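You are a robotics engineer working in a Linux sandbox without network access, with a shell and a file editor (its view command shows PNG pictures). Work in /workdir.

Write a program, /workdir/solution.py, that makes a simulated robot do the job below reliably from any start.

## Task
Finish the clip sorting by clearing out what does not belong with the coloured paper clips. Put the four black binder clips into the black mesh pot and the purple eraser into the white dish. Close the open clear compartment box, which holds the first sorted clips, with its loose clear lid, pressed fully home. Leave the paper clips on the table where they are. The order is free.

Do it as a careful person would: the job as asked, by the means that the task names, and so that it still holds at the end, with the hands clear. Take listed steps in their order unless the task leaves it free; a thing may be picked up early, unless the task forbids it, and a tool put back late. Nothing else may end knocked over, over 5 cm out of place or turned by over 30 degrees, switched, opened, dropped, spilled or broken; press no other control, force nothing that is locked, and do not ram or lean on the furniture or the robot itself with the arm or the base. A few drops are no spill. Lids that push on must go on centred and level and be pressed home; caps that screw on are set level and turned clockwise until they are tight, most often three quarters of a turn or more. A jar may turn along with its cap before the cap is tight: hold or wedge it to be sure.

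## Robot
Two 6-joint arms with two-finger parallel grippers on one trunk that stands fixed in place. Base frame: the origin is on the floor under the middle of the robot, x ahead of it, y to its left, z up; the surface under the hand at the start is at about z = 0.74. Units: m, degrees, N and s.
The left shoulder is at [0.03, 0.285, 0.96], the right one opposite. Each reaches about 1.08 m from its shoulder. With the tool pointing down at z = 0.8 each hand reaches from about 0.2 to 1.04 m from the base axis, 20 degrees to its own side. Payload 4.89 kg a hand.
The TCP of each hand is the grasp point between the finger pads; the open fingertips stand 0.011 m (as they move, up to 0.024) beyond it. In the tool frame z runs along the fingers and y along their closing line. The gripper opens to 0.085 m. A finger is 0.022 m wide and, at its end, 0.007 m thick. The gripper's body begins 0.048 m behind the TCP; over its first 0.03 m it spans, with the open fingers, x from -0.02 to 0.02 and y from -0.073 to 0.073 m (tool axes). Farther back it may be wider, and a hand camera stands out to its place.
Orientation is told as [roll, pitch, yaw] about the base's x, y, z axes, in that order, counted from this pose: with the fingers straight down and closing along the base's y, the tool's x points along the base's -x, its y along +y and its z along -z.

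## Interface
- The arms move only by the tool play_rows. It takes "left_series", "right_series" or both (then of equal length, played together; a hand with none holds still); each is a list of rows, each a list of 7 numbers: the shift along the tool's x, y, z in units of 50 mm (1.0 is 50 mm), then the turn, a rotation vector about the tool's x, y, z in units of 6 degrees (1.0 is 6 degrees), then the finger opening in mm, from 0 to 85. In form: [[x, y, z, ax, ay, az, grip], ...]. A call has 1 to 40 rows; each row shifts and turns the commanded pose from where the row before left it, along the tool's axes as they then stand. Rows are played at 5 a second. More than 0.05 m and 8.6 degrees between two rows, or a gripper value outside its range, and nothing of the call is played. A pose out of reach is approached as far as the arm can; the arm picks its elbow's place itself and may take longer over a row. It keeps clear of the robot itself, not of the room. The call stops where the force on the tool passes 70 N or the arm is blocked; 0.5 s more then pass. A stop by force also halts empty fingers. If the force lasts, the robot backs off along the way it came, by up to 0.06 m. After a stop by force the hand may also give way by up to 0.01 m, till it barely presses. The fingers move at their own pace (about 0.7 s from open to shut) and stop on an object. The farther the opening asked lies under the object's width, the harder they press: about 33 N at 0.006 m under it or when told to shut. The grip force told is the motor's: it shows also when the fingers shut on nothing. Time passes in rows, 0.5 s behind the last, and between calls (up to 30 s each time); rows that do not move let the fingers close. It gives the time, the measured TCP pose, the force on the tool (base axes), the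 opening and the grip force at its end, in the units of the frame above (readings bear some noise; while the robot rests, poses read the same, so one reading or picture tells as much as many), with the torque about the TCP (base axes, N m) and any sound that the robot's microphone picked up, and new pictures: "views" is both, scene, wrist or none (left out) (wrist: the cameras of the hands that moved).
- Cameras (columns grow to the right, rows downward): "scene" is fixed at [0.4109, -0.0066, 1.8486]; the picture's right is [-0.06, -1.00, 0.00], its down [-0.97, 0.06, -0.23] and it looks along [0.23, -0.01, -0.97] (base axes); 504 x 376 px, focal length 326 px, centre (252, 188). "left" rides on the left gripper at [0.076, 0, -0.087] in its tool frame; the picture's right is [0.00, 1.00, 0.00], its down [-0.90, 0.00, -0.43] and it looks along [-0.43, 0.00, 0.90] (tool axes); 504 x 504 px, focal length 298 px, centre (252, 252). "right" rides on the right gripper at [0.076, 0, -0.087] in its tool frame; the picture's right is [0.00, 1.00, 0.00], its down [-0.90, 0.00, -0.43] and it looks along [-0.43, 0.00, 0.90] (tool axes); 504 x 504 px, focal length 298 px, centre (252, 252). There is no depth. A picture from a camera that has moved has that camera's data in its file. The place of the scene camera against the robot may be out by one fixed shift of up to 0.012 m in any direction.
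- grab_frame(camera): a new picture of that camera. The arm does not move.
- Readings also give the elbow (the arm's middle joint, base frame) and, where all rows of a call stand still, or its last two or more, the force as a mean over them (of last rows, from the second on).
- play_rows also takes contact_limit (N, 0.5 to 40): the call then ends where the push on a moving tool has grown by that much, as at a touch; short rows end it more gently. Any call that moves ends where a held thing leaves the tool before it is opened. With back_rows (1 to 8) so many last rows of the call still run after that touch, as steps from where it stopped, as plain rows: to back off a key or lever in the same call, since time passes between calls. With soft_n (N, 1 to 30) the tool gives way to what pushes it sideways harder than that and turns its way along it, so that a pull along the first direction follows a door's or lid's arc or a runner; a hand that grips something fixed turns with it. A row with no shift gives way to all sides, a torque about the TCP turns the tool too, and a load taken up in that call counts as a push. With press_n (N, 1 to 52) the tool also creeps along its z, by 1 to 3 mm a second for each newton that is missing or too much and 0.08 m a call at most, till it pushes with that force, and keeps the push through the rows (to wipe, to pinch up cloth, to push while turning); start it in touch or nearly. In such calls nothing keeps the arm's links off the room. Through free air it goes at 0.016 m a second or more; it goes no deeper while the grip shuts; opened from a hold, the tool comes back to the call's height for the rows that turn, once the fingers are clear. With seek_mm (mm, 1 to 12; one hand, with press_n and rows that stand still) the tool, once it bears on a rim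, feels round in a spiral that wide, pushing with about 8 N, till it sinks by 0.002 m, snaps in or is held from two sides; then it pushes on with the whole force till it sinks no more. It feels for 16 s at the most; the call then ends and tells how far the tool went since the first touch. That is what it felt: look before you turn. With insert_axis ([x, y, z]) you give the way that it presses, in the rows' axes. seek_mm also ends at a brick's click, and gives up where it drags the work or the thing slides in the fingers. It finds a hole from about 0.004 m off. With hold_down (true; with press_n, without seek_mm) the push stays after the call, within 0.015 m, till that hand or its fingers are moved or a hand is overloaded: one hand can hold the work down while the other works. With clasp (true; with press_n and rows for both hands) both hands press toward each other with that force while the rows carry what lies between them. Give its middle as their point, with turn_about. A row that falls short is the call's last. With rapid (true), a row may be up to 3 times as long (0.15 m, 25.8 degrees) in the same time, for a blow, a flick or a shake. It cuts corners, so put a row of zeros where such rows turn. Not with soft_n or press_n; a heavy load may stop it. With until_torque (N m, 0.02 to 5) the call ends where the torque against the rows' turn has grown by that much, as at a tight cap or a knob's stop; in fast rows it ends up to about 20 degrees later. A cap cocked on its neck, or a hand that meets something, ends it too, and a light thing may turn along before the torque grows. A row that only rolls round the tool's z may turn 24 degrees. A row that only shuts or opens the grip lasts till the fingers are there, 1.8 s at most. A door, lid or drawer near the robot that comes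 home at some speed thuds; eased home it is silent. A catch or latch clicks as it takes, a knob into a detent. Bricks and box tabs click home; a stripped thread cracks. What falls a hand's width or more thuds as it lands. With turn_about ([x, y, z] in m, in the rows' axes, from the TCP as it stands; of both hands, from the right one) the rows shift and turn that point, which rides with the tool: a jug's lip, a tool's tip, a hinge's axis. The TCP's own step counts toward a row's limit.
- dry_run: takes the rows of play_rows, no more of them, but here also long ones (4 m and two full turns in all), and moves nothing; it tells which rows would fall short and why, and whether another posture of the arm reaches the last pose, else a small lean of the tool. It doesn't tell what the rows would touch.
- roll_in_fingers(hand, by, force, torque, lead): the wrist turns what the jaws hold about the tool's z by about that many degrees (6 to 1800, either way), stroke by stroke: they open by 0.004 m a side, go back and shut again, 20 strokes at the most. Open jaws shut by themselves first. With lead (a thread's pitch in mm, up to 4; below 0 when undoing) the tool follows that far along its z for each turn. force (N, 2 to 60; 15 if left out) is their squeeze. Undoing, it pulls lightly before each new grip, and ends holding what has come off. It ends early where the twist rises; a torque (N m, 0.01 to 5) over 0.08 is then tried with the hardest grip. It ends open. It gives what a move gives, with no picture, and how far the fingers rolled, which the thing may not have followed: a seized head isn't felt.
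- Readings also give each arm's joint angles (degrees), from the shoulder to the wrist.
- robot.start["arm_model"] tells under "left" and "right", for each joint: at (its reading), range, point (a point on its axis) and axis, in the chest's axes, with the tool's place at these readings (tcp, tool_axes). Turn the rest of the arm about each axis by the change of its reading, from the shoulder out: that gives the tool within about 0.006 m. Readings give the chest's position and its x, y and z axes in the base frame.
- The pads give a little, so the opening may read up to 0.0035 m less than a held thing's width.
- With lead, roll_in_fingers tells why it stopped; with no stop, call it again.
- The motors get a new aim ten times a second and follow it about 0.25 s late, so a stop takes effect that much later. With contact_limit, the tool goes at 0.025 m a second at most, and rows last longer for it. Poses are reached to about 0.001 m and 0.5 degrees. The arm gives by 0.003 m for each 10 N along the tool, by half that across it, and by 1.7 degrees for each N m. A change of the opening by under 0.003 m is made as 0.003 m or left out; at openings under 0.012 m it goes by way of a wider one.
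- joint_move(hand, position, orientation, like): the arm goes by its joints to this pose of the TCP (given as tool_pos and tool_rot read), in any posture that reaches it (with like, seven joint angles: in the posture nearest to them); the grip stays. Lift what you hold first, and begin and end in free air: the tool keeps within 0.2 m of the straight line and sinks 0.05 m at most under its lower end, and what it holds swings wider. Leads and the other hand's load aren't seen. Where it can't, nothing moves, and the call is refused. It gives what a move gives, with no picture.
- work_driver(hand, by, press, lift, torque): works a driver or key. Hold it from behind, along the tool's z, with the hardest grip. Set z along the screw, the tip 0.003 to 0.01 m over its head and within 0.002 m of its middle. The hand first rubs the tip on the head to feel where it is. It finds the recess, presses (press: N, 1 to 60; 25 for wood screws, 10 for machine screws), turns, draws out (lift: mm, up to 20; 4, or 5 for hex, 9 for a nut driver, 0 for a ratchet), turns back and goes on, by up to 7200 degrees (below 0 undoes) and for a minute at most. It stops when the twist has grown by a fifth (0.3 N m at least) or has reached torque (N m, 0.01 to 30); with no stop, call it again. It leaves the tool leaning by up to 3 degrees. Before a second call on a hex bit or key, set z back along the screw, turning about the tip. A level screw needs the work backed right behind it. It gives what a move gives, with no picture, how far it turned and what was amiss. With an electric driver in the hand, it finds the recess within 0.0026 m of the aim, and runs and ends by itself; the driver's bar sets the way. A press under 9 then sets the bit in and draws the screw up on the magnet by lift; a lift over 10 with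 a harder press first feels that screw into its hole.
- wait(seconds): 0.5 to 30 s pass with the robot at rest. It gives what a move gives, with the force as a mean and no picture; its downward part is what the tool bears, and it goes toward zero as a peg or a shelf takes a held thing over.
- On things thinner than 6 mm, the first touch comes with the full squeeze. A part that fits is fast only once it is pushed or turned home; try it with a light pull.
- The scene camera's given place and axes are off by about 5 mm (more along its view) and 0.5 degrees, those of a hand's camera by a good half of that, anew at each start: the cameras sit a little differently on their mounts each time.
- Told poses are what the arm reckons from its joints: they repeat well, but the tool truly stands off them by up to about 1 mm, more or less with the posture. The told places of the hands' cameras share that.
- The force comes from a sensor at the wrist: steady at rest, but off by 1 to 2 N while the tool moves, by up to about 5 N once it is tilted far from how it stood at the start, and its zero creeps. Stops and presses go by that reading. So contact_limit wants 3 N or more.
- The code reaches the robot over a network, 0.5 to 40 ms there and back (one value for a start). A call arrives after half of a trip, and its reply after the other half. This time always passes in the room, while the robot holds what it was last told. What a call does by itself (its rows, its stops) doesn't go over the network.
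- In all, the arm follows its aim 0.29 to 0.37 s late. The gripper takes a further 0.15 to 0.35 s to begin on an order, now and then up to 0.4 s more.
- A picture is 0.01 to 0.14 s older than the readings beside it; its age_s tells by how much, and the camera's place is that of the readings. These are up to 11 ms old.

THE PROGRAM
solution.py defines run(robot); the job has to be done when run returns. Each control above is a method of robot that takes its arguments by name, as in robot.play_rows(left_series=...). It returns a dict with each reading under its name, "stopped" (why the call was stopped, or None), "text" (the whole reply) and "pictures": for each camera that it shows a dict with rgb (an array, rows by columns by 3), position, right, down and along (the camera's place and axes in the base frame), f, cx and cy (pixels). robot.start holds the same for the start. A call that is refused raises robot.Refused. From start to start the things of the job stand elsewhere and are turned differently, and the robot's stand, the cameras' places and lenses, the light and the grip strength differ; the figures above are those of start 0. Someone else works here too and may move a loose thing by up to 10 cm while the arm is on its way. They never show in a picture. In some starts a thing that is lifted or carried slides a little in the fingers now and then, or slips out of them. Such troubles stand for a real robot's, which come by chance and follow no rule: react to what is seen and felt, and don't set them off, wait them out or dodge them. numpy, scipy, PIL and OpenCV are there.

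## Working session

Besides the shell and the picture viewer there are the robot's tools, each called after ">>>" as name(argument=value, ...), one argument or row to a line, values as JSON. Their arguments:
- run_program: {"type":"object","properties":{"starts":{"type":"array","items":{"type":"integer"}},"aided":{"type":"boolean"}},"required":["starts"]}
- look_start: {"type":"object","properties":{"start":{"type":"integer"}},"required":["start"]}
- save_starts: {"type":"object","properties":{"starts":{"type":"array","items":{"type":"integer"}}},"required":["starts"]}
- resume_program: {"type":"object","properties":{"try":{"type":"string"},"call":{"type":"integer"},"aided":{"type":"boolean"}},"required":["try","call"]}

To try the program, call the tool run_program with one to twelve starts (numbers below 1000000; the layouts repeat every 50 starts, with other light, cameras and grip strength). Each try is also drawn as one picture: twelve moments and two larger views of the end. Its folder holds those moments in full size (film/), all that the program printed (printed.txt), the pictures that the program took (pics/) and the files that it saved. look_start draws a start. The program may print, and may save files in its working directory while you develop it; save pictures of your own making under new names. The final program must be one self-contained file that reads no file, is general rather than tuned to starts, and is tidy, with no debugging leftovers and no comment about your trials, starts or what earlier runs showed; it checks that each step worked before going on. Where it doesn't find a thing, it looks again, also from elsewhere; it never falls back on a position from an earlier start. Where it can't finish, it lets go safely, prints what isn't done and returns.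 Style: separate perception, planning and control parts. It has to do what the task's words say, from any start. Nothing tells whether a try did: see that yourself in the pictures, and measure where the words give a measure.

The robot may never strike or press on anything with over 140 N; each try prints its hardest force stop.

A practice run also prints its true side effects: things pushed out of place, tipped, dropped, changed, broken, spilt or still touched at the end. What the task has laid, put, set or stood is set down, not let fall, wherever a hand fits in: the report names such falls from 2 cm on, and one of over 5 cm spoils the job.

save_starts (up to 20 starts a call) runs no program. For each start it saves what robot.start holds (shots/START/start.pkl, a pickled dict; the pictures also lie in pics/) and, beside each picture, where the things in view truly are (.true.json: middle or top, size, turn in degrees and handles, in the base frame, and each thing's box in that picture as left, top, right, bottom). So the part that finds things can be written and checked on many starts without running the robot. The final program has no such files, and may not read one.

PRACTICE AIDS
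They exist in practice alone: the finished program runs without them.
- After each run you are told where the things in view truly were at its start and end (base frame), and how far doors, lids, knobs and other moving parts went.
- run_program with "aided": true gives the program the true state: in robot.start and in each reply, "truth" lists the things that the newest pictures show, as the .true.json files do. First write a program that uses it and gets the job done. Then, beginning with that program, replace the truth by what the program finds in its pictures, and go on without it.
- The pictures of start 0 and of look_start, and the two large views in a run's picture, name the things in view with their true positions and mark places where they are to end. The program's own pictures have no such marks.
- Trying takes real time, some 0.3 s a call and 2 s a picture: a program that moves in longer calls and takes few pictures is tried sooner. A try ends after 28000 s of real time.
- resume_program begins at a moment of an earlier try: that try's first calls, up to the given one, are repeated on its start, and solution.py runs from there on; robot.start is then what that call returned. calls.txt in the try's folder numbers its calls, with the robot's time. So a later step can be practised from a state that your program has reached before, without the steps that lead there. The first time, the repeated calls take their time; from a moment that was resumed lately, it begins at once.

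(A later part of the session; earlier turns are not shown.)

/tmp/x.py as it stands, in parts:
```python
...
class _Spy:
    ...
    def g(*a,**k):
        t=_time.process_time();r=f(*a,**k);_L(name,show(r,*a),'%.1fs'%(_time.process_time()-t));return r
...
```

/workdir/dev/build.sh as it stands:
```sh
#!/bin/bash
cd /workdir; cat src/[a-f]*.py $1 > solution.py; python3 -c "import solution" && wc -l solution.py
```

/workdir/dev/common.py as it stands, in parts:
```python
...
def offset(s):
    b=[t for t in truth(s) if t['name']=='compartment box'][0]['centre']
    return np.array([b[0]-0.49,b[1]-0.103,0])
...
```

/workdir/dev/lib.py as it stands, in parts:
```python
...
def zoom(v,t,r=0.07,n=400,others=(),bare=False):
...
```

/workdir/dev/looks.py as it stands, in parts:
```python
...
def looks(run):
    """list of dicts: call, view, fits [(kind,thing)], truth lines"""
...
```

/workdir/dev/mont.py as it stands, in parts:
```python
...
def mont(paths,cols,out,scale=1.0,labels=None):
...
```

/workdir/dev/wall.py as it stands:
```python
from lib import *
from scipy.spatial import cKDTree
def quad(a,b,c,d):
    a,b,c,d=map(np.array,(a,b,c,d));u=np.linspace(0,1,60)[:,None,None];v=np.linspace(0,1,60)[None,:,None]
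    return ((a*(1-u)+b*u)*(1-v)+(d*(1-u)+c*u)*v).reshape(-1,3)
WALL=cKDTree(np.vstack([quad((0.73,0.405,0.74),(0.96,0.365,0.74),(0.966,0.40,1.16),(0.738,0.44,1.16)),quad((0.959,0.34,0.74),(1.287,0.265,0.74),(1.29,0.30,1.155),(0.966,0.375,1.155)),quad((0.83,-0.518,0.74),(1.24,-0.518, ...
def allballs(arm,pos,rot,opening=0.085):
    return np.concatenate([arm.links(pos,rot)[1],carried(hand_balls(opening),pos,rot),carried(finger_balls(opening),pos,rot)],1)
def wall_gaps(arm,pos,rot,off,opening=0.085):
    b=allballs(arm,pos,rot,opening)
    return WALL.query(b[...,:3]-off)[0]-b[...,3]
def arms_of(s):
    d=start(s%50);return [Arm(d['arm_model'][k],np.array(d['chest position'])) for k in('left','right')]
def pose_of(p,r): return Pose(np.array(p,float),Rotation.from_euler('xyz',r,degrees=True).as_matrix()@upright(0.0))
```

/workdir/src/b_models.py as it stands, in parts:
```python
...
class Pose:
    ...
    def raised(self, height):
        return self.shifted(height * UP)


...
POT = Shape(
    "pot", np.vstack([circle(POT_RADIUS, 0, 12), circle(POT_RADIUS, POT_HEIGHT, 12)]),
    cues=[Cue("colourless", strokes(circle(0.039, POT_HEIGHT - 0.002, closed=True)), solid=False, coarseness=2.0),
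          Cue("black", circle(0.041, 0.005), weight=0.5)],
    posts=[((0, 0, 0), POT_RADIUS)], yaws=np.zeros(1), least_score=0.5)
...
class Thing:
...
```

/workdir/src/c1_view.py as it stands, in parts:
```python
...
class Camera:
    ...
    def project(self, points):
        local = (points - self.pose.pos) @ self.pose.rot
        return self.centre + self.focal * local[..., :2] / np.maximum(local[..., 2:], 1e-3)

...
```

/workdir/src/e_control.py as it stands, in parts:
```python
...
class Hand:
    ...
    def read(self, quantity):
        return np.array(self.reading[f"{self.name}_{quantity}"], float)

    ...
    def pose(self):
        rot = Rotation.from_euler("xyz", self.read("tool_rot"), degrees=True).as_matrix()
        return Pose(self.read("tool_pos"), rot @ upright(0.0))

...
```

```bash
cd /workdir; awk '/^plan_pick/{on=1} /pic left/{if(n++>6&&0)exit} on' runs/017_start58/log.txt | head -34 | cut -c1-190
```

```text
plan_pick binder clip 0.82 [0.5652, -0.2548, 0.7469] [-169.1, 8.0, 0.0] -> side 1.0 w0.0 c1.2/5.2 axis[-0.15 -0.57 -0.81] relay None slide [0.035      0.06062178 0.        ] 0.2s
plan_path [[0.34, -0.42, 1.2]] 0.1s
  #37 t480.7 r rows11  [0.3398, -0.4203, 1.1996] [0.2, -0.2, 0.1] w0.0851 F[0.2, 0.2, 0.2] M[-0.04, 0.05, -0.03]  
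plan_path [[0.34, 0.42, 1.08], [0.57, -0.25, 1.08], [0.57, -0.25, 0.83]] 0.1s
  #38 t489.4 l rows39  [0.5669, -0.2488, 0.8246] [-0.2, 35.9, 74.7] w0.0851 F[-0.2, 2.9, -0.4] M[-0.39, -0.01, 0.08]  
  #39 pic left
find_again binder clip 0.80 [0.5654, -0.2535, 0.7469] [-170.3, 8.0, 0.0] moved [0.2 1.3 0. ] 0.1s
  #40 t492.0 l rows2  [0.5669, -0.2487, 0.8245] [-0.2, 35.9, 74.7] w0.0 F[-0.3, 3.0, -0.6] M[-0.43, -0.01, 0.09]  
  #41 t493.5 l rows4  [0.5665, -0.2481, 0.7945] [-0.1, 35.8, 73.9] w0.0 F[0.1, 3.5, -0.2] M[-0.43, 0.02, 0.08]  
  #42 t496.8 l rows18 {'contact_limit': 3} [0.5667, -0.2478, 0.78] [-0.1, 35.8, 73.9] w0.0 F[-0.1, 3.2, 0.0] M[-0.41, 0.0, 0.09] stopped in row 14 (left hand): the force on the tool changed 
  #43 t497.7 l rows1  [0.5667, -0.2479, 0.7799] [-0.2, 35.9, 73.8] w0.0 F[-0.2, 2.6, 2.0] M[-0.43, 0.0, 0.07]  
  #44 t502.8 l rows22 {'contact_limit': 15} [0.6023, -0.1875, 0.7797] [-0.3, 36.0, 73.7] w0.0 F[-0.4, 2.0, 4.1] M[-0.5, 0.04, 0.04]  
  #45 t504.7 l rows6  [0.6033, -0.1874, 0.8246] [0.0, 36.1, 73.7] w0.0 F[0.6, 3.0, -0.4] M[-0.39, 0.08, -0.01]  
plan_pick binder clip 0.82 [0.601, -0.1931, 0.7469] [-170.3, 8.0, 0.0] -> side -1.0 w0.032 c0.0/0.0 axis[ 0.  0. -1.] relay None slide None 0.0s
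plan_path [[0.52, -0.01, 1.08], [0.42, 0.24, 1.08], [0.34, 0.42, 1.2]] 0.1s
  #46 t513.5 l rows40  [0.4121, 0.2622, 1.0942] [-0.2, -0.2, -33.2] w0.0848 F[1.1, 0.8, 0.1] M[-0.1, 0.13, -0.03]  
  #47 t515.6 l rows7  [0.3445, 0.4216, 1.1987] [-0.2, 0.3, -0.5] w0.0848 F[0.0, 0.5, -0.7] M[-0.09, -0.01, -0.02]  
plan_path [[0.34, -0.42, 0.89], [0.6, -0.19, 0.89], [0.6, -0.19, 0.81]] 0.1s
  #48 t521.7 r rows26  [0.5999, -0.1928, 0.8126] [0.0, -0.4, 9.9] w0.0851 F[0.5, 1.0, 0.7] M[-0.14, 0.07, -0.01]  
  #49 pic right
search binder clip [([0.6, -0.19], 0.79), ([0.71, -0.25], 0.63)] 1.5s
find_again binder clip 0.79 [0.6012, -0.1944, 0.7469] [-170.8, 8.0, 0.0] moved [ 0.3 -1.2  0. ] 1.6s
  #50 t524.6 r rows3  [0.6001, -0.1935, 0.7934] [0.0, -0.5, 9.4] w0.0479 F[-0.1, 0.4, 0.6] M[-0.06, -0.01, -0.02]  
  #51 t525.5 r rows1  [0.5997, -0.195, 0.7935] [-0.2, 0.0, 8.9] w0.0479 F[0.4, 0.9, 0.5] M[-0.13, 0.08, -0.01]  
  #52 t529.0 r rows14 {'contact_limit': 4.0} [0.5994, -0.1949, 0.7668] [-0.2, 0.0, 8.9] w0.0479 F[-0.2, 0.3, 0.2] M[-0.06, -0.02, -0.01]  
  #53 t531.4 r rows2  [0.5994, -0.1949, 0.7671] [0.0, 0.1, 8.9] w0.032 F[-0.1, 0.5, -0.2] M[-0.07, 0.0, -0.02]  
  #54 t533.3 r rows6  [0.5995, -0.1949, 0.8123] [0.0, 0.1, 8.9] w0.032 F[-0.3, 0.2, -0.1] M[-0.03, -0.04, -0.05]  
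  #55 pic right
find_in_hand binder clip 0.98 [0.6007, -0.1954, 0.7928] [-170.9, 6.7, -0.2] slid [ 0.8 -1.  -0.4] [-0.   1.2  0.1] 0.1s
plan_path [[0.6, -0.19, 0.89], [0.56, -0.31, 0.89], [0.56, -0.31, 0.88]] 0.1s
  #56 t536.9 r rows13  [0.5582, -0.3113, 0.8853] [-0.2, 0.3, -0.2] w0.032 F[-0.3, 0.5, 0.4] M[-0.08, -0.04, -0.02]  
  #57 pic right
find_in_hand binder clip 0.87 [0.5596, -0.312, 0.8652] [-179.8, 5.5, -0.0] slid [-0.4  0.1  0.6] [ 0.   1.  -0.2] 0.1s
find_again pot 0.84 [0.5493, -0.3116, 0.74] [0.0, 0.0, 0.0] moved [-0.6 -0.4  0. ] 0.0s
```

```bash
cd /workdir; dev/build.sh dev/trace.py
```

```text
1605 solution.py
```

>>> run_program(
  starts=[60,61,62,63,64,65,66,67,68,69],
  aided=true,
)

```text
start 60: the program ran to its end; ended at 414 s after 173 calls; force stops 0; side effects: none; picture: runs/018_start60/film.png
truly, at the start (base frame, m): compartment box middle [0.49, 0.103, 0.75], turned -90.0 degrees; binder clip middle [0.882, -0.069, 0.748], turned 145.0 degrees; pen pot middle [0.541, -0.285, 0.789], turned -130.0 degrees; binder clip middle [0.785, -0.027, 0.748], turned -31.0 degrees; binder clip middle [0.865, 0.248, 0.748], turned -2.0 degrees; binder clip middle [0.699, 0.041, 0.748], turned 34.0 degrees; eraser middle [0.784, 0.269, 0.746], turned 72.0 degrees; weighing dish middle [1.078, -0.227, 0.752], turned 0.0 degrees; paper clip middle [0.503, 0.13, 0.743], turned -90.0 degrees; paper clip middle [0.477, 0.131, 0.743], turned -90.0 degrees; paper clip middle [0.503, 0.069, 0.743], turned -90.0 degrees; paper clip middle [0.477, 0.069, 0.743], turned -90.0 degrees; box lid middle [0.54, -0.06, 0.743], turned -90.0 degrees; power key middle [0.718, -0.245, 0.757], slid to -0.0 (shut 0.0, open 0.002); tare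 key middle [0.718, -0.325, 0.757], slid to -0.0 (shut 0.0, open 0.002); counting scale middle [0.76, -0.285, 0.751], turned -90.0 degrees
truly, at the end (base frame, m): compartment box middle [0.495, 0.097, 0.75], turned -90.0 degrees; binder clip middle [0.546, -0.281, 0.764], turned 143.0 degrees; pen pot middle [0.544, -0.287, 0.789], turned -130.0 degrees; binder clip middle [0.543, -0.284, 0.752], turned -24.0 degrees; binder clip middle [0.543, -0.277, 0.774], turned -32.0 degrees; binder clip middle [0.549, -0.286, 0.759], turned 50.0 degrees; eraser middle [1.079, -0.228, 0.761], turned 10.0 degrees; weighing dish middle [1.078, -0.227, 0.752], turned 0.0 degrees
truly, parts that move: power key slides from 0 (shut) to 2 (open) mm: -0 at the start, -0 to -0 on the way, -0 at the end; tare key slides from 0 (shut) to 2 (open) mm: -0 at the start, -0 to -0 on the way, -0 at the end; blue-edged board turns from 4 (shut) to -50 (open) degrees: 0 at the start, 0 to 0 on the way, 0 at the end; wide cable flap turns from 0 (shut) to 100 (open) degrees: -0 at the start, -0 to -0 on the way, -0 at the end; narrow cable flap turns from 0 (shut) to 100 (open) degrees: -0 at the start, -0 to -0 on the way, -0 at the end
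The job is done.

start 61: the program ran to its end; ended at 406 s after 173 calls; force stops 0; side effects: none; picture: runs/018_start61/film.png
truly, at the start (base frame, m): compartment box middle [0.49, 0.103, 0.75], turned -90.0 degrees; binder clip middle [0.89, -0.09, 0.748], turned -90.0 degrees; pen pot middle [0.575, -0.258, 0.789], turned -128.0 degrees; binder clip middle [0.767, -0.063, 0.748], turned -35.0 degrees; binder clip middle [0.86, 0.197, 0.748], turned -78.0 degrees; binder clip middle [0.571, 0.033, 0.748], turned -19.0 degrees; eraser middle [0.791, 0.156, 0.746], turned -104.0 degrees; weighing dish middle [1.043, -0.238, 0.752], turned -142.0 degrees; tare key middle [0.718, -0.325, 0.757], slid to -0.0 (shut 0.0, open 0.002); power key middle [0.718, -0.245, 0.757], slid to -0.0 (shut 0.0, open 0.002); counting scale middle [0.76, -0.285, 0.751], turned -90.0 degrees; pick-up magnet middle [0.75, -0.51, 0.77], turned -90.0 degrees; paper clip middle [0.503, 0.13, 0.743], turned -90.0 degrees; paper clip middle [0.477, 0.131, 0.743], turned -90.0 degrees; paper clip middle [0.503, 0.069, 0.743], turned -90.0 degrees; paper clip middle [0.477, 0.069, 0.743], turned -90.0 degrees
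truly, at the end (base frame, m): compartment box middle [0.495, 0.097, 0.75], turned -90.0 degrees; binder clip middle [0.58, -0.246, 0.765], turned -99.0 degrees; pen pot middle [0.574, -0.259, 0.789], turned -128.0 degrees; binder clip middle [0.576, -0.258, 0.752], turned -60.0 degrees; binder clip middle [0.586, -0.255, 0.774], turned -141.0 degrees; binder clip middle [0.583, -0.251, 0.757], turned 29.0 degrees; eraser middle [1.052, -0.237, 0.761], turned -171.0 degrees; weighing dish middle [1.043, -0.239, 0.752], turned -142.0 degrees
truly, parts that move: tare key slides from 0 (shut) to 2 (open) mm: -0 at the start, -0 to -0 on the way, -0 at the end; power key slides from 0 (shut) to 2 (open) mm: -0 at the start, -0 to -0 on the way, -0 at the end; blue-edged board turns from 4 (shut) to -50 (open) degrees: 0 at the start, 0 to 0 on the way, 0 at the end
The job is done.

start 62: the program ran to its end; ended at 536 s after 216 calls; force stops 0; side effects: none; picture: runs/018_start62/film.png
truly, at the start (base frame, m): compartment box middle [0.34, 0.053, 0.75], turned -90.0 degrees; binder clip middle [0.762, -0.111, 0.748], turned -83.0 degrees; pen pot middle [0.522, -0.183, 0.789], turned -103.0 degrees; binder clip middle [0.672, -0.055, 0.748], turned -121.0 degrees; binder clip middle [0.677, 0.197, 0.748], turned 30.0 degrees; binder clip middle [0.416, -0.03, 0.748], turned 87.0 degrees; eraser middle [0.605, 0.116, 0.746], turned 133.0 degrees; weighing dish middle [0.921, -0.088, 0.752], turned -134.0 degrees; power key middle [0.568, -0.295, 0.757], slid to -0.0 (shut 0.0, open 0.002); tare key middle [0.568, -0.375, 0.757], slid to -0.0 (shut 0.0, open 0.002); counting scale middle [0.61, -0.335, 0.751], turned -90.0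 degrees; box lid middle [0.39, -0.11, 0.743], turned -90.0 degrees; paper clip middle [0.353, 0.081, 0.743], turned -90.0 degrees; pick-up magnet middle [0.6, -0.56, 0.77], turned -90.0 degrees
truly, at the end (base frame, m): compartment box middle [0.344, 0.048, 0.75], turned -90.0 degrees; binder clip middle [0.533, -0.184, 0.763], turned -92.0 degrees; pen pot middle [0.521, -0.183, 0.789], turned -103.0 degrees; binder clip middle [0.526, -0.174, 0.755], turned -108.0 degrees; binder clip middle [0.525, -0.175, 0.778], turned 10.0 degrees; binder clip middle [0.51, -0.188, 0.752], turned 33.0 degrees; eraser middle [0.921, -0.088, 0.762], turned 149.0 degrees; weighing dish middle [0.921, -0.088, 0.752], turned -134.0 degrees
truly, parts that move: power key slides from 0 (shut) to 2 (open) mm: -0 at the start, -0 to -0 on the way, -0 at the end; tare key slides from 0 (shut) to 2 (open) mm: -0 at the start, -0 to -0 on the way, -0 at the end; blue-edged board turns from 4 (shut) to -50 (open) degrees: 0 at the start, 0 to 0 on the way, 0 at the end; wide cable flap turns from 0 (shut) to 100 (open) degrees: -0 at the start, -0 to -0 on the way, -0 at the end
Looking again, since the lid slipped from the fingers.
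The job is done.

start 63: the program ran to its end; ended at 512 s after 215 calls; force stops 0; side effects: none; picture: runs/018_start63/film.png
truly, at the start (base frame, m): compartment box middle [0.49, 0.103, 0.75], turned -90.0 degrees; binder clip middle [0.873, -0.104, 0.748], turned -165.0 degrees; pen pot middle [0.738, -0.145, 0.789], turned -27.0 degrees; binder clip middle [0.774, 0.002, 0.748], turned 109.0 degrees; binder clip middle [0.839, 0.198, 0.748], turned -132.0 degrees; binder clip middle [0.606, 0.045, 0.748], turned -32.0 degrees; eraser middle [0.834, 0.098, 0.746], turned 6.0 degrees; weighing dish middle [1.023, -0.069, 0.752], turned 2.0 degrees; paper clip middle [0.503, 0.13, 0.743], turned -90.0 degrees; paper clip middle [0.477, 0.131, 0.743], turned -90.0 degrees; paper clip middle [0.503, 0.069, 0.743], turned -90.0 degrees; paper clip middle [0.477, 0.069, 0.743], turned -90.0 degrees; box lid middle [0.54, -0.06, 0.743], turned -90.0 degrees; power key middle [0.718, -0.245, 0.757], slid to -0.0 (shut 0.0, open 0.002)
truly, at the end (base frame, m): compartment box middle [0.495, 0.098, 0.75], turned -90.0 degrees; binder clip middle [0.736, -0.148, 0.752], turned -173.0 degrees; pen pot middle [0.738, -0.146, 0.789], turned -27.0 degrees; binder clip middle [0.755, -0.143, 0.764], turned 96.0 degrees; binder clip middle [0.72, -0.16, 0.775], turned -26.0 degrees; binder clip middle [0.72, -0.172, 0.773], turned -29.0 degrees; eraser middle [1.026, -0.066, 0.761], turned 26.0 degrees; weighing dish middle [1.025, -0.067, 0.752], turned 2.0 degrees
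truly, parts that move: power key slides from 0 (shut) to 2 (open) mm: -0 at the start, -0 to -0 on the way, -0 at the end; blue-edged board turns from 4 (shut) to -50 (open) degrees: 0 at the start, 0 to 0 on the way, 0 at the end; tare key slides from 0 (shut) to 2 (open) mm: -0 at the start, -0 to -0 on the way, -0 at the end
Looking again, since the eraser slipped from the fingers.
The job is done.

start 64: the program ran to its end; ended at 385 s after 169 calls; force stops 0; side effects: none; picture: runs/018_start64/film.png
truly, at the start (base frame, m): compartment box middle [0.44, 0.153, 0.75], turned -90.0 degrees; binder clip middle [0.825, -0.087, 0.748], turned 0.0 degrees; pen pot middle [0.547, -0.17, 0.789], turned 167.0 degrees; binder clip middle [0.699, 0.022, 0.748], turned -81.0 degrees; binder clip middle [0.762, 0.248, 0.748], turned -84.0 degrees; binder clip middle [0.571, 0.076, 0.748], turned -178.0 degrees; eraser middle [0.772, 0.334, 0.746], turned -2.0 degrees; weighing dish middle [0.944, -0.117, 0.752], turned -151.0 degrees; power key middle [0.668, -0.195, 0.757], slid to -0.0 (shut 0.0, open 0.002); tare key middle [0.668, -0.275, 0.757], slid to -0.0 (shut 0.0, open 0.002); counting scale middle [0.71, -0.235, 0.751], turned -90.0 degrees; box lid middle [0.49, -0.01, 0.743], turned -90.0 degrees; paper clip middle [0.453, 0.181, 0.743], turned -90.0 degrees; paper clip middle [0.427, 0.181, 0.743], turned -90.0 degrees
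truly, at the end (base frame, m): compartment box middle [0.445, 0.147, 0.75], turned -90.0 degrees; binder clip middle [0.556, -0.171, 0.77], turned 11.0 degrees; pen pot middle [0.548, -0.17, 0.789], turned 167.0 degrees; binder clip middle [0.555, -0.172, 0.752], turned -96.0 degrees; binder clip middle [0.54, -0.168, 0.775], turned -105.0 degrees; binder clip middle [0.559, -0.176, 0.758], turned 172.0 degrees; eraser middle [0.946, -0.118, 0.762], turned -30.0 degrees; weighing dish middle [0.946, -0.117, 0.752], turned -151.0 degrees
truly, parts that move: power key slides from 0 (shut) to 2 (open) mm: -0 at the start, -0 to -0 on the way, -0 at the end; tare key slides from 0 (shut) to 2 (open) mm: -0 at the start, -0 to -0 on the way, -0 at the end; blue-edged board turns from 4 (shut) to -50 (open) degrees: 0 at the start, 0 to 0 on the way, 0 at the end; wide cable flap turns from 0 (shut) to 100 (open) degrees: -0 at the start, -0 to -0 on the way, -0 at the end
The job is done.

start 65: the program ran to its end; ended at 432 s after 185 calls; force stops 0; side effects: none; picture: runs/018_start65/film.png
truly, at the start (base frame, m): compartment box middle [0.49, 0.103, 0.75], turned -90.0 degrees; binder clip middle [0.891, -0.08, 0.748], turned -29.0 degrees; pen pot middle [0.613, -0.215, 0.789], turned 53.0 degrees; binder clip middle [0.769, -0.059, 0.748], turned -148.0 degrees; binder clip middle [0.808, 0.24, 0.748], turned 124.0 degrees; binder clip middle [0.717, 0.022, 0.748], turned -59.0 degrees; eraser middle [0.789, -0.125, 0.746], turned -16.0 degrees; weighing dish middle [0.927, -0.302, 0.752], turned -148.0 degrees; paper clip middle [0.503, 0.13, 0.743], turned -90.0 degrees; paper clip middle [0.477, 0.131, 0.743], turned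 -90.0 degrees; paper clip middle [0.503, 0.069, 0.743], turned -90.0 degrees; paper clip middle [0.477, 0.069, 0.743], turned -90.0 degrees; box lid middle [0.54, -0.06, 0.743], turned -90.0 degrees; power key middle [0.718, -0.245, 0.757], slid to -0.0 (shut 0.0, open 0.002); tare key middle [0.718, -0.325, 0.757], slid to -0.0 (shut 0.0, open 0.002); counting scale middle [0.76, -0.285, 0.751], turned -90.0 degrees
truly, at the end (base frame, m): compartment box middle [0.49, 0.104, 0.75], turned -90.0 degrees; binder clip middle [0.623, -0.216, 0.766], turned -10.0 degrees; pen pot middle [0.612, -0.217, 0.789], turned 51.0 degrees; binder clip middle [0.617, -0.222, 0.752], turned -157.0 degrees; binder clip middle [0.618, -0.216, 0.776], turned 93.0 degrees; binder clip middle [0.615, -0.225, 0.759], turned -75.0 degrees; eraser middle [0.928, -0.302, 0.762], turned -31.0 degrees; weighing dish middle [0.928, -0.302, 0.752], turned -148.0 degrees
truly, parts that move: power key slides from 0 (shut) to 2 (open) mm: -0 at the start, -0 to -0 on the way, -0 at the end; tare key slides from 0 (shut) to 2 (open) mm: -0 at the start, -0 to -0 on the way, -0 at the end; blue-edged board turns from 4 (shut) to -50 (open) degrees: 0 at the start, 0 to 0 on the way, 0 at the end
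The job is done.

start 66: the program ran to its end; ended at 402 s after 169 calls; force stops 0; side effects: none; picture: runs/018_start66/film.png
truly, at the start (base frame, m): compartment box middle [0.44, 0.053, 0.75], turned -90.0 degrees; binder clip middle [0.809, -0.149, 0.748], turned 32.0 degrees; pen pot middle [0.498, -0.397, 0.789], turned -62.0 degrees; binder clip middle [0.727, -0.092, 0.748], turned -75.0 degrees; binder clip middle [0.802, 0.168, 0.748], turned -157.0 degrees; binder clip middle [0.584, -0.04, 0.748], turned -86.0 degrees; eraser middle [0.889, 0.178, 0.746], turned 16.0 degrees; weighing dish middle [0.993, -0.264, 0.752], turned 139.0 degrees; tare key middle [0.668, -0.375, 0.757], slid to -0.0 (shut 0.0, open 0.002); power key middle [0.668, -0.295, 0.757], slid to -0.0 (shut 0.0, open 0.002); counting scale middle [0.71, -0.335, 0.751], turned -90.0 degrees; pick-up magnet middle [0.7, -0.56, 0.77], turned -90.0 degrees; paper clip middle [0.453, 0.081, 0.743], turned -90.0 degrees; paper clip middle [0.427, 0.081, 0.743], turned -90.0 degrees; paper clip middle [0.453, 0.019, 0.743], turned -90.0 degrees; paper clip middle [0.427, 0.019, 0.743], turned -90.0 degrees
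truly, at the end (base frame, m): compartment box middle [0.445, 0.048, 0.75], turned -90.0 degrees; binder clip middle [0.511, -0.392, 0.76], turned 1.0 degrees; pen pot middle [0.499, -0.396, 0.789], turned -62.0 degrees; binder clip middle [0.505, -0.408, 0.758], turned -82.0 degrees; binder clip middle [0.507, -0.394, 0.774], turned 165.0 degrees; binder clip middle [0.493, -0.398, 0.752], turned -143.0 degrees; eraser middle [0.994, -0.264, 0.763], turned -7.0 degrees; weighing dish middle [0.994, -0.265, 0.752], turned 139.0 degrees
truly, parts that move: tare key slides from 0 (shut) to 2 (open) mm: -0 at the start, -0 to -0 on the way, -0 at the end; power key slides from 0 (shut) to 2 (open) mm: -0 at the start, -0 to -0 on the way, -0 at the end; blue-edged board turns from 4 (shut) to -50 (open) degrees: 0 at the start, 0 to 0 on the way, 0 at the end; wide cable flap turns from 0 (shut) to 100 (open) degrees: -0 at the start, -0 to -0 on the way, -0 at the end
The job is done.

start 67: the program ran to its end; ended at 791 s after 339 calls; force stops 0; side effects: none; picture: runs/018_start67/film.png
truly, at the start (base frame, m): compartment box middle [0.39, 0.103, 0.75], turned -90.0 degrees; binder clip middle [0.802, -0.102, 0.748], turned -88.0 degrees; pen pot middle [0.53, -0.232, 0.789], turned -103.0 degrees; binder clip middle [0.664, -0.083, 0.748], turned -94.0 degrees; binder clip middle [0.723, 0.154, 0.748], turned 153.0 degrees; binder clip middle [0.476, 0.02, 0.748], turned 20.0 degrees; eraser middle [0.739, 0.272, 0.746], turned -75.0 degrees; weighing dish middle [0.94, -0.145, 0.752], turned 54.0 degrees; tare key middle [0.618, -0.325, 0.757], slid to -0.0 (shut 0.0, open 0.002); counting scale middle [0.66, -0.285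, 0.751], turned -90.0 degrees; power key middle [0.618, -0.245, 0.757], slid to -0.0 (shut 0.0, open 0.002); short cardboard screen middle [0.938, -0.496, 0.935], turned -90.0 degrees; pick-up magnet middle [0.65, -0.51, 0.77], turned -90.0 degrees; computer mouse middle [0.85, -0.448, 0.763], turned -82.0 degrees; outer white lead middle [0.768, 0.405, 0.743]; inner white lead middle [0.758, 0.428, 0.743]
truly, at the end (base frame, m): compartment box middle [0.395, 0.098, 0.75], turned -90.0 degrees; binder clip middle [0.539, -0.233, 0.765], turned -95.0 degrees; pen pot middle [0.53, -0.232, 0.789], turned -103.0 degrees; binder clip middle [0.529, -0.23, 0.752], turned -104.0 degrees; binder clip middle [0.535, -0.228, 0.776], turned 122.0 degrees; binder clip middle [0.541, -0.232, 0.756], turned -1.0 degrees; eraser middle [0.941, -0.144, 0.762], turned -113.0 degrees; weighing dish middle [0.941, -0.144, 0.752], turned 54.0 degrees
truly, parts that move: tare key slides from 0 (shut) to 2 (open) mm: -0 at the start, -0 to -0 on the way, -0 at the end; power key slides from 0 (shut) to 2 (open) mm: -0 at the start, -0 to -0 on the way, -0 at the end; blue-edged board turns from 4 (shut) to -50 (open) degrees: 0 at the start, 0 to 0 on the way, 0 at the end; wide cable flap turns from 0 (shut) to 100 (open) degrees: -0 at the start, -0 to -0 on the way, -0 at the end; narrow cable flap turns from 0 (shut) to 100 (open) degrees: -0 at the start, -0 to -0 on the way, -0 at the end
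Looking again, since the binder clip slipped from the fingers.
Looking again, since the binder clip slipped from the fingers.
Looking again, since the binder clip slipped from the fingers.
Looking again, since the binder clip slipped from the fingers.
The job is done.

start 68: the program ran to its end; ended at 484 s after 202 calls; force stops 0; side effects: none; picture: runs/018_start68/film.png
truly, at the start (base frame, m): compartment box middle [0.44, 0.103, 0.75], turned -90.0 degrees; binder clip middle [0.825, -0.114, 0.748], turned 105.0 degrees; pen pot middle [0.434, -0.271, 0.789], turned 13.0 degrees; binder clip middle [0.693, -0.039, 0.748], turned 92.0 degrees; binder clip middle [0.797, 0.268, 0.748], turned -53.0 degrees; binder clip middle [0.673, 0.04, 0.748], turned 67.0 degrees; eraser middle [0.67, 0.115, 0.746], turned -84.0 degrees; weighing dish middle [0.994, -0.08, 0.752], turned 111.0 degrees; power key middle [0.668, -0.245, 0.757], slid to -0.0 (shut 0.0, open 0.002); box lid middle [0.49, -0.06, 0.743], turned -90.0 degrees; tare key middle [0.668, -0.325, 0.757], slid to -0.0 (shut 0.0, open 0.002); paper clip middle [0.453, 0.131, 0.743], turned -90.0 degrees; paper clip middle [0.427, 0.131, 0.743], turned -90.0 degrees; counting scale middle [0.71, -0.285, 0.751], turned -90.0 degrees; paper clip middle [0.453, 0.069, 0.743], turned -90.0 degrees; paper clip middle [0.427, 0.069, 0.743], turned -90.0 degrees
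truly, at the end (base frame, m): compartment box middle [0.445, 0.097, 0.75], turned -90.0 degrees; binder clip middle [0.425, -0.262, 0.762], turned 115.0 degrees; pen pot middle [0.435, -0.271, 0.789], turned 11.0 degrees; binder clip middle [0.436, -0.261, 0.752], turned 82.0 degrees; binder clip middle [0.431, -0.277, 0.771], turned -105.0 degrees; binder clip middle [0.428, -0.276, 0.758], turned 24.0 degrees; eraser middle [0.996, -0.08, 0.761], turned -150.0 degrees; weighing dish middle [0.995, -0.08, 0.752], turned 111.0 degrees
truly, parts that move: power key slides from 0 (shut) to 2 (open) mm: -0 at the start, -0 to -0 on the way, -0 at the end; tare key slides from 0 (shut) to 2 (open) mm: -0 at the start, -0 to -0 on the way, -0 at the end; blue-edged board turns from 4 (shut) to -50 (open) degrees: 0 at the start, 0 to 0 on the way, 0 at the end; wide cable flap turns from 0 (shut) to 100 (open) degrees: -0 at the start, -0 to -0 on the way, -0 at the end; narrow cable flap turns from 0 (shut) to 100 (open) degrees: -0 at the start, -0 to -0 on the way, -0 at the end
The job is done.

start 69: the program ran to its end; ended at 402 s after 172 calls; force stops 0; side effects: none; picture: runs/018_start69/film.png
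truly, at the start (base frame, m): compartment box middle [0.54, 0.103, 0.75], turned -90.0 degrees; binder clip middle [0.94, -0.09, 0.748], turned -90.0 degrees; pen pot middle [0.524, -0.246, 0.789], turned 6.0 degrees; binder clip middle [0.867, -0.03, 0.748], turned -4.0 degrees; binder clip middle [0.909, 0.236, 0.748], turned -2.0 degrees; binder clip middle [0.719, 0.027, 0.748], turned 70.0 degrees; eraser middle [0.784, -0.037, 0.746], turned 158.0 degrees; weighing dish middle [0.948, -0.264, 0.752], turned -10.0 degrees; tare key middle [0.768, -0.325, 0.757], slid to -0.0 (shut 0.0, open 0.002); pick-up magnet middle [0.8, -0.51, 0.77], turned -90.0 degrees; power key middle [0.768, -0.245, 0.757], slid to -0.0 (shut 0.0, open 0.002); counting scale middle [0.81, -0.285, 0.751], turned -90.0 degrees; paper clip middle [0.527, 0.13, 0.743], turned -90.0 degrees; paper clip middle [0.553, 0.13, 0.743], turned -90.0 degrees; paper clip middle [0.527, 0.069, 0.743], turned -90.0 degrees; paper clip middle [0.553, 0.069, 0.743], turned -90.0 degrees
truly, at the end (base frame, m): compartment box middle [0.545, 0.098, 0.75], turned -90.0 degrees; binder clip middle [0.536, -0.237, 0.765], turned -114.0 degrees; pen pot middle [0.527, -0.248, 0.789], turned 9.0 degrees; binder clip middle [0.522, -0.241, 0.756], turned -55.0 degrees; binder clip middle [0.534, -0.252, 0.772], turned -37.0 degrees; binder clip middle [0.532, -0.25, 0.752], turned 51.0 degrees; eraser middle [0.95, -0.265, 0.762], turned 144.0 degrees; weighing dish middle [0.95, -0.265, 0.752], turned -10.0 degrees
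truly, parts that move: tare key slides from 0 (shut) to 2 (open) mm: -0 at the start, -0 to -0 on the way, -0 at the end; power key slides from 0 (shut) to 2 (open) mm: -0 at the start, -0 to -0 on the way, -0 at the end; blue-edged board turns from 4 (shut) to -50 (open) degrees: 0 at the start, 0 to 0 on the way, 0 at the end; wide cable flap turns from 0 (shut) to 100 (open) degrees: -0 at the start, -0 to -0 on the way, -0 at the end
The job is done.
```

```bash
cd /workdir; grep -B14 -A1 "SETBACK" runs/018_start62/log.txt | grep -v "truth [bpew][iera][na]" | cut -c1-190; grep "^    lid\|^search lid" runs/018_start62/log.txt; for s in 63 67; do grep -B4 "SETBACK" runs/018_start$s/log.txt | grep "plan_path\|left the\|SETBACK" | cut -c1-130; done; grep "^plan_pick" runs/018_start67/log.txt | cut -c1-150; python3 - <<'E'
import sys;sys.path.insert(0,'dev')
from looks import *
L=looks('runs/018_start63');P=[(l,t) for l in L for k,t in l['fits'] if t and t.shape is POT]
ims=[zoom(l['get'](),Thing(POT,t.pose.raised(-0.03)),0.05,380,bare=True) for l,t in P[-2:]]
for l in L[-16:]:
    v=l['get']();uv=v.camera.project(P[-1][1].pose.pos)
    if abs(uv-252).max()<150 and len(ims)<8: ims.append(zoom(v,P[-1][1],0.075,380,bare=True))
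mont(ims,4,'view/g.png',1)
E
```

```text
plan_path [[0.38, -0.29, 1.08], [0.37, -0.32, 1.2], [0.34, -0.42, 1.2]] 0.2s
  #39 t101.1 r rows19  [0.3404, -0.4196, 1.199] [-0.1, 0.0, 0.2] w0.0853 F[-0.6, 0.0, -0.3] M[0.01, -0.08, 0.01]  
plan_path [[0.34, 0.42, 0.89], [0.39, -0.11, 0.89], [0.39, -0.11, 0.81]] 0.2s
  #40 t110.1 l rows40  [0.3883, -0.1103, 0.805] [0.1, -0.2, 89.6] w0.0853 F[0.2, -0.3, 0.8] M[0.02, 0.05, 0.0]  
  #41 pic left
      truth box lid [0.39, -0.11, 0.743] -90.0 0
find_again lid 0.92 [0.3904, -0.1114, 0.74] [89.9, 0.0, 0.0] moved [ 2.2 -0.7  0. ] 0.0s
  #42 t111.4 l rows3  [0.3909, -0.1112, 0.7864] [0.1, -0.2, 90.1] w0.0751 F[-0.1, 0.2, 0.3] M[-0.04, -0.03, 0.01]  
  #43 t115.5 l rows18 {'contact_limit': 4.0} [0.3909, -0.1115, 0.7548] [0.0, -0.1, 90.1] w0.0751 F[0.0, 0.0, 1.3] M[0.0, -0.02, 0.02] stopped in row 18 (left hand): the force on the tool cha
  #44 t116.4 l rows1  [0.3907, -0.1115, 0.7604] [0.1, -0.2, 90.1] w0.0751 F[-0.1, 0.0, -0.2] M[-0.03, -0.03, -0.01]  
  #45 t118.8 l rows2  [0.3907, -0.1115, 0.7604] [0.1, -0.1, 89.6] w0.0588 F[0.1, -0.2, -0.2] M[0.0, 0.02, -0.01]  
  #46 t120.7 l rows6  [0.3905, -0.1112, 0.805] [0.1, -0.1, 89.2] w0.0483 F[-0.1, -0.1, -0.1] M[0.03, -0.01, -0.01] stopped in row 6 (left hand): the held thing left the tool; the commanded p
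SETBACK the lid slipped from the fingers
  #47 t121.8 l rows2  [0.3905, -0.1112, 0.805] [0.1, -0.1, 89.2] w0.053 F[0.1, -0.2, -0.3] M[0.04, 0.01, -0.01]  
search lid [([0.39, -0.11], 0.74)] 4.0s
    lid 0.74 [0.3883, -0.1107, 0.74] [89.9, 0.0, 0.0] 
search lid [([0.39, -0.11], 0.62)] 4.2s
    lid 0.62 [0.3888, -0.1107, 0.74] [88.9, 0.0, 0.0] 
plan_path [[0.83, -0.01, 0.89], [0.91, -0.08, 0.89], [1.01, -0.07, 0.82]] 0.1s
  #129 t306.3 r rows21  [0.8304, -0.0029, 0.8825] [3.2, -25.0, -1.0] w0.012 F[1.1, -0.6, -0.1] M[0.07, 0.13, 0.06] stopped in row 
SETBACK the eraser slipped from the fingers
  #71 t174.7 r rows14 {'contact_limit': 3} [0.5254, -0.2299, 0.8444] [-0.1, -0.3, -14.9] w0.0232 F[0.6, 0.3, 0.2] M[-0.04, 0.09, -
SETBACK the binder clip slipped from the fingers
plan_path [[0.5, -0.07, 0.89], [0.52, -0.16, 0.89], [0.53, -0.24, 0.88]] 0.1s
  #115 t275.6 r rows17  [0.5063, -0.1156, 0.89] [0.1, -0.1, 96.5] w0.0232 F[0.9, 0.5, 0.2] M[-0.07, 0.13, -0.01] stopped in row 10
SETBACK the binder clip slipped from the fingers
plan_path [[0.7, -0.07, 0.81], [0.68, -0.11, 0.88], [0.54, -0.23, 0.88]] 0.1s
  #189 t437.8 r rows28  [0.7073, -0.0346, 0.8113] [0.5, 0.2, 51.3] w0.0227 F[0.0, 0.5, 0.1] M[-0.08, 0.02, -0.01] stopped in row 1
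SETBACK the binder clip slipped from the fingers
plan_path [[0.65, -0.07, 0.89], [0.59, -0.16, 0.89], [0.54, -0.23, 0.88]] 0.1s
  #235 t546.1 l rows18  [0.6307, -0.1006, 0.8911] [0.4, -0.3, -138.3] w0.0232 F[-0.2, 0.0, 0.4] M[0.0, -0.04, 0.0] stopped in row 
SETBACK the binder clip slipped from the fingers
plan_pick lid 0.71 [0.4398, -0.0598, 0.74] [90.3, 0.0, 0.0] -> side 1.0 w0.059 c0.0/0.0 axis[ 0.  0. -1.] relay None slide None 0.0s
plan_pick binder clip 0.84 [0.6487, -0.0816, 0.7469] [-3.7, 8.0, -0.0] -> side -1.0 w0.032 c0.0/0.0 axis[ 0.  0. -1.] relay None slide None 0.0s
plan_pick binder clip 0.94 [0.481, 0.0053, 0.7469] [109.4, 8.0, 0.0] -> side -1.0 w0.032 c0.0/0.0 axis[ 0.  0. -1.] relay None slide None 0.0s
plan_pick binder clip 0.89 [0.4854, -0.0074, 0.7469] [108.3, 8.0, -0.0] -> side -1.0 w0.032 c0.0/0.0 axis[ 0.  0. -1.] relay None slide None 0.0s
plan_pick binder clip 0.89 [0.7871, -0.102, 0.7469] [2.1, 8.0, 0.0] -> side -1.0 w0.032 c0.0/0.0 axis[ 0.  0. -1.] relay None slide None 0.0s
plan_pick binder clip 0.92 [0.7301, 0.1682, 0.7469] [-117.0, 8.0, 0.0] -> side -1.0 w0.032 c0.0/0.0 axis[ 0.  0. -1.] relay None slide None 0.0s
plan_pick binder clip 0.88 [0.7026, -0.003, 0.7469] [-129.1, 8.0, 0.0] -> side 1.0 w0.032 c0.0/0.0 axis[ 0.  0. -1.] relay None slide None 0.0s
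plan_pick binder clip 0.82 [0.6083, -0.1118, 0.7469] [-128.0, 8.0, 0.0] -> side 1.0 w0.032 c0.0/0.0 axis[ 0.  0. -1.] relay None slide None 0.0s
plan_pick eraser 0.98 [0.7387, 0.2728, 0.746] [-74.7, 0.0, 0.0] -> side -1.0 w0.022 c1.5/1.5 axis[-0.13  0.48 -0.87] relay None slide None 0.1s
```

View /workdir/view/g.png

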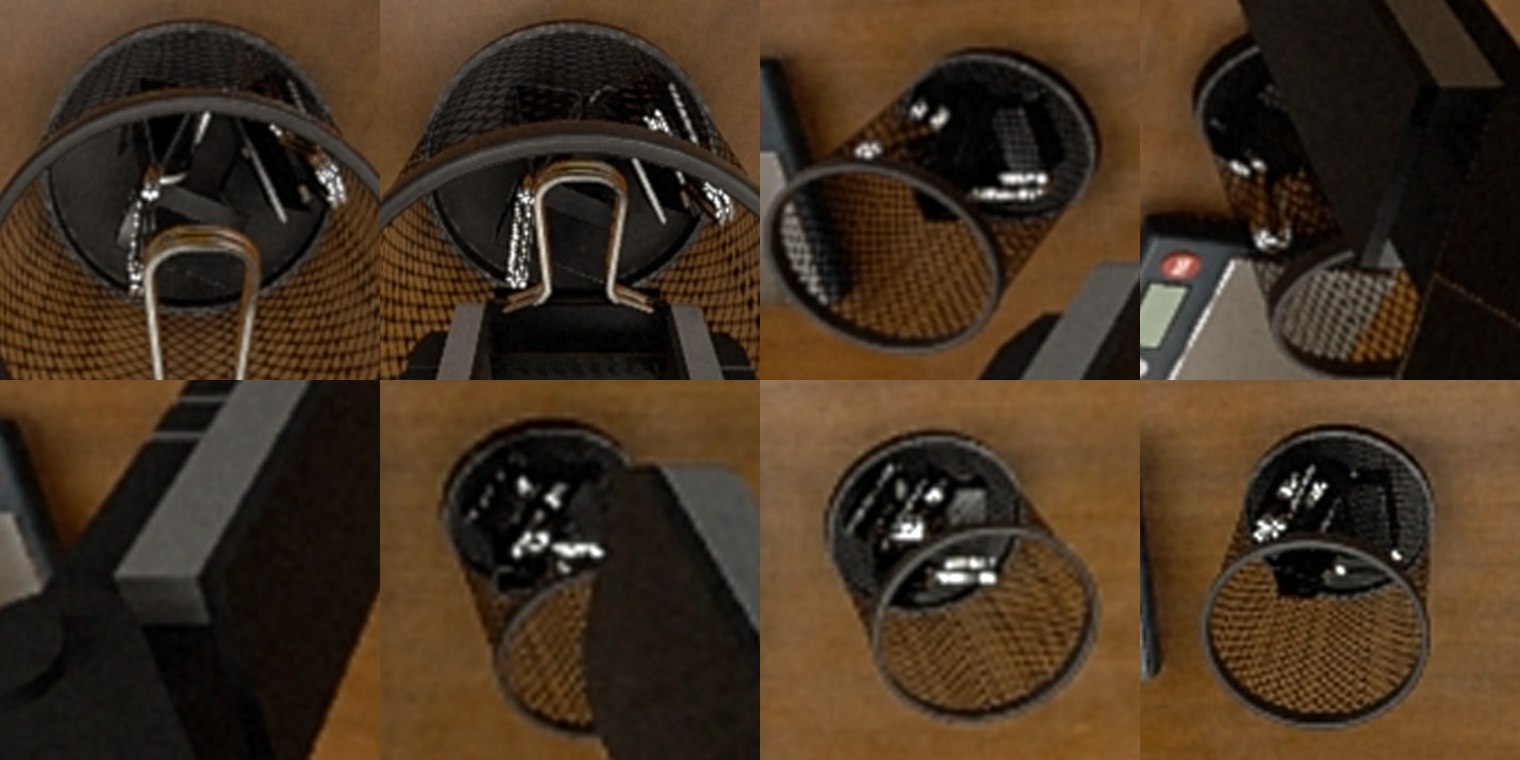

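```bash
cd /workdir; cat > dev/summ.py <<'E'
from wall import *
import re,ast
for run in sorted(glob.glob(f'runs/{sys.argv[1]}*')):
    s=int(run.split('start')[1]);txt=open(run+'/log.txt').read();out=[]
    stocks=re.findall(r"STOCK.*?\n((?:    .*\n)+)",txt)
    first=re.findall(r"    (\w+(?: clip)?) (\d\.\d+)",stocks[0]);out.append(' '.join(f"{n[0] if n!='binder clip' else 'c'}{v[2:]}" for n,v in first))
    out.append('lid '+','.join(v[2:] for st in stocks[1:] for v in re.findall(r"    lid (\d\.\d+)",st)))
    last=re.findall(r"search binder clip (\[.*\]) \d\d\.\ds",txt)[-1];out.append('lastclip '+str([(*a,b) for a,b in ast.literal_eval(last)][:1]))
    fa={}
    for n,v in re.findall(r"find_again (\D+?) (\d\.\d+)",txt): fa[n]=min(fa.get(n,1),float(v))
    out.append('close '+' '.join(f"{n[0] if n!='binder clip' else 'c'}{round(v*100)}" for n,v in fa.items())+' none%d'%txt.count('find_again None'))
    out.append('hand %.2f'%min(map(float,re.findall(r"find_in_hand \D+? (-?\d\.\d+)",txt))))
    out.append('tries %d press %d'%(len(re.findall('find_again box',txt)),txt.count('press_n')))
    sl=[np.abs(np.array(m.split(),float)).max() for m in re.findall(r"slid \[(.*?)\]",txt)];out.append('slid %.1f'%max(sl))
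    if s%50<30:
        arms=arms_of(s);off=offset(s%50);lastp={};gap=1
        for m in re.finditer(r"  #(\d+) t\S+ (\w) rows\d+ (?:\{.*?\})? (\[.*?\]) (\[.*?\])",txt):
            a=arms[m[2]=='r'];p=pose_of(ast.literal_eval(m[3]),ast.literal_eval(m[4]));gap=min(gap,wall_gaps(a,p.pos[None],p.rot[None],off).min())
        out.append('wall %.3f'%gap)
    print(s,' | '.join(out))
E
python3 dev/summ.py 018
```

```text
60 p88 d95 b84 e97 l85 c84 c83 c81 c80 | lid  | lastclip [(0.93, 0.05, 0.62)] | close l94 b92 c81 p59 e97 d93 none0 | hand 0.44 | tries 1 press 1 | slid 3.0 | wall 0.070
61 p89 d99 b64 e96 l77 c94 c93 c89 c84 | lid  | lastclip [(1.04, -0.2, 0.65)] | close l91 b91 c83 p79 e95 d97 none0 | hand 0.46 | tries 1 press 1 | slid 1.5 | wall 0.041
62 p89 d98 b75 e92 l74 c84 c83 c79 c79 | lid 62 | lastclip [(1.18, -0.05, 0.69)] | close l89 b92 c81 p68 e90 d94 none0 | hand 0.37 | tries 1 press 1 | slid 2.5 | wall 0.057
63 p91 d91 b89 e97 l90 c95 c93 c91 c88 | lid  | lastclip [] | close l94 b94 c74 p75 e97 d98 none0 | hand 0.47 | tries 1 press 1 | slid 1.3 | wall 0.065
64 p92 d99 b73 e98 l87 c89 c88 c86 c85 | lid  | lastclip [(1.28, 0.05, 0.71)] | close l91 b92 c95 p66 e98 d96 none0 | hand 0.51 | tries 1 press 1 | slid 1.7 | wall 0.039
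65 p89 d98 b88 e93 l90 c91 c82 c81 c74 | lid  | lastclip [] | close l94 b92 c89 p70 e97 d98 none0 | hand 0.36 | tries 2 press 1 | slid 3.2 | wall 0.049
66 p90 d98 b84 e93 l77 c90 c89 c86 c77 | lid  | lastclip [(1.28, -0.05, 0.67)] | close l93 b95 c68 p73 e97 d96 none0 | hand 0.45 | tries 1 press 1 | slid 1.8 | wall 0.071
67 p89 d96 b85 e98 l71 c91 c88 c87 c84 | lid  | lastclip [(0.61, -0.11, 0.82)] | close l94 b94 c86 p70 e95 d100 none0 | hand 0.51 | tries 1 press 1 | slid 1.7 | wall 0.054
68 p54 d91 e93 l79 c92 c91 c82 c81 | lid 67 | lastclip [(1.28, 0.0, 0.7)] | close c84 p61 e96 d99 l94 b91 none0 | hand 0.40 | tries 1 press 1 | slid 3.5 | wall 0.088
69 p61 d00 b85 e96 l85 c90 c89 c89 c87 | lid  | lastclip [] | close l91 b93 c81 p69 e96 d99 none0 | hand 0.41 | tries 1 press 1 | slid 3.0 | wall 0.072
```

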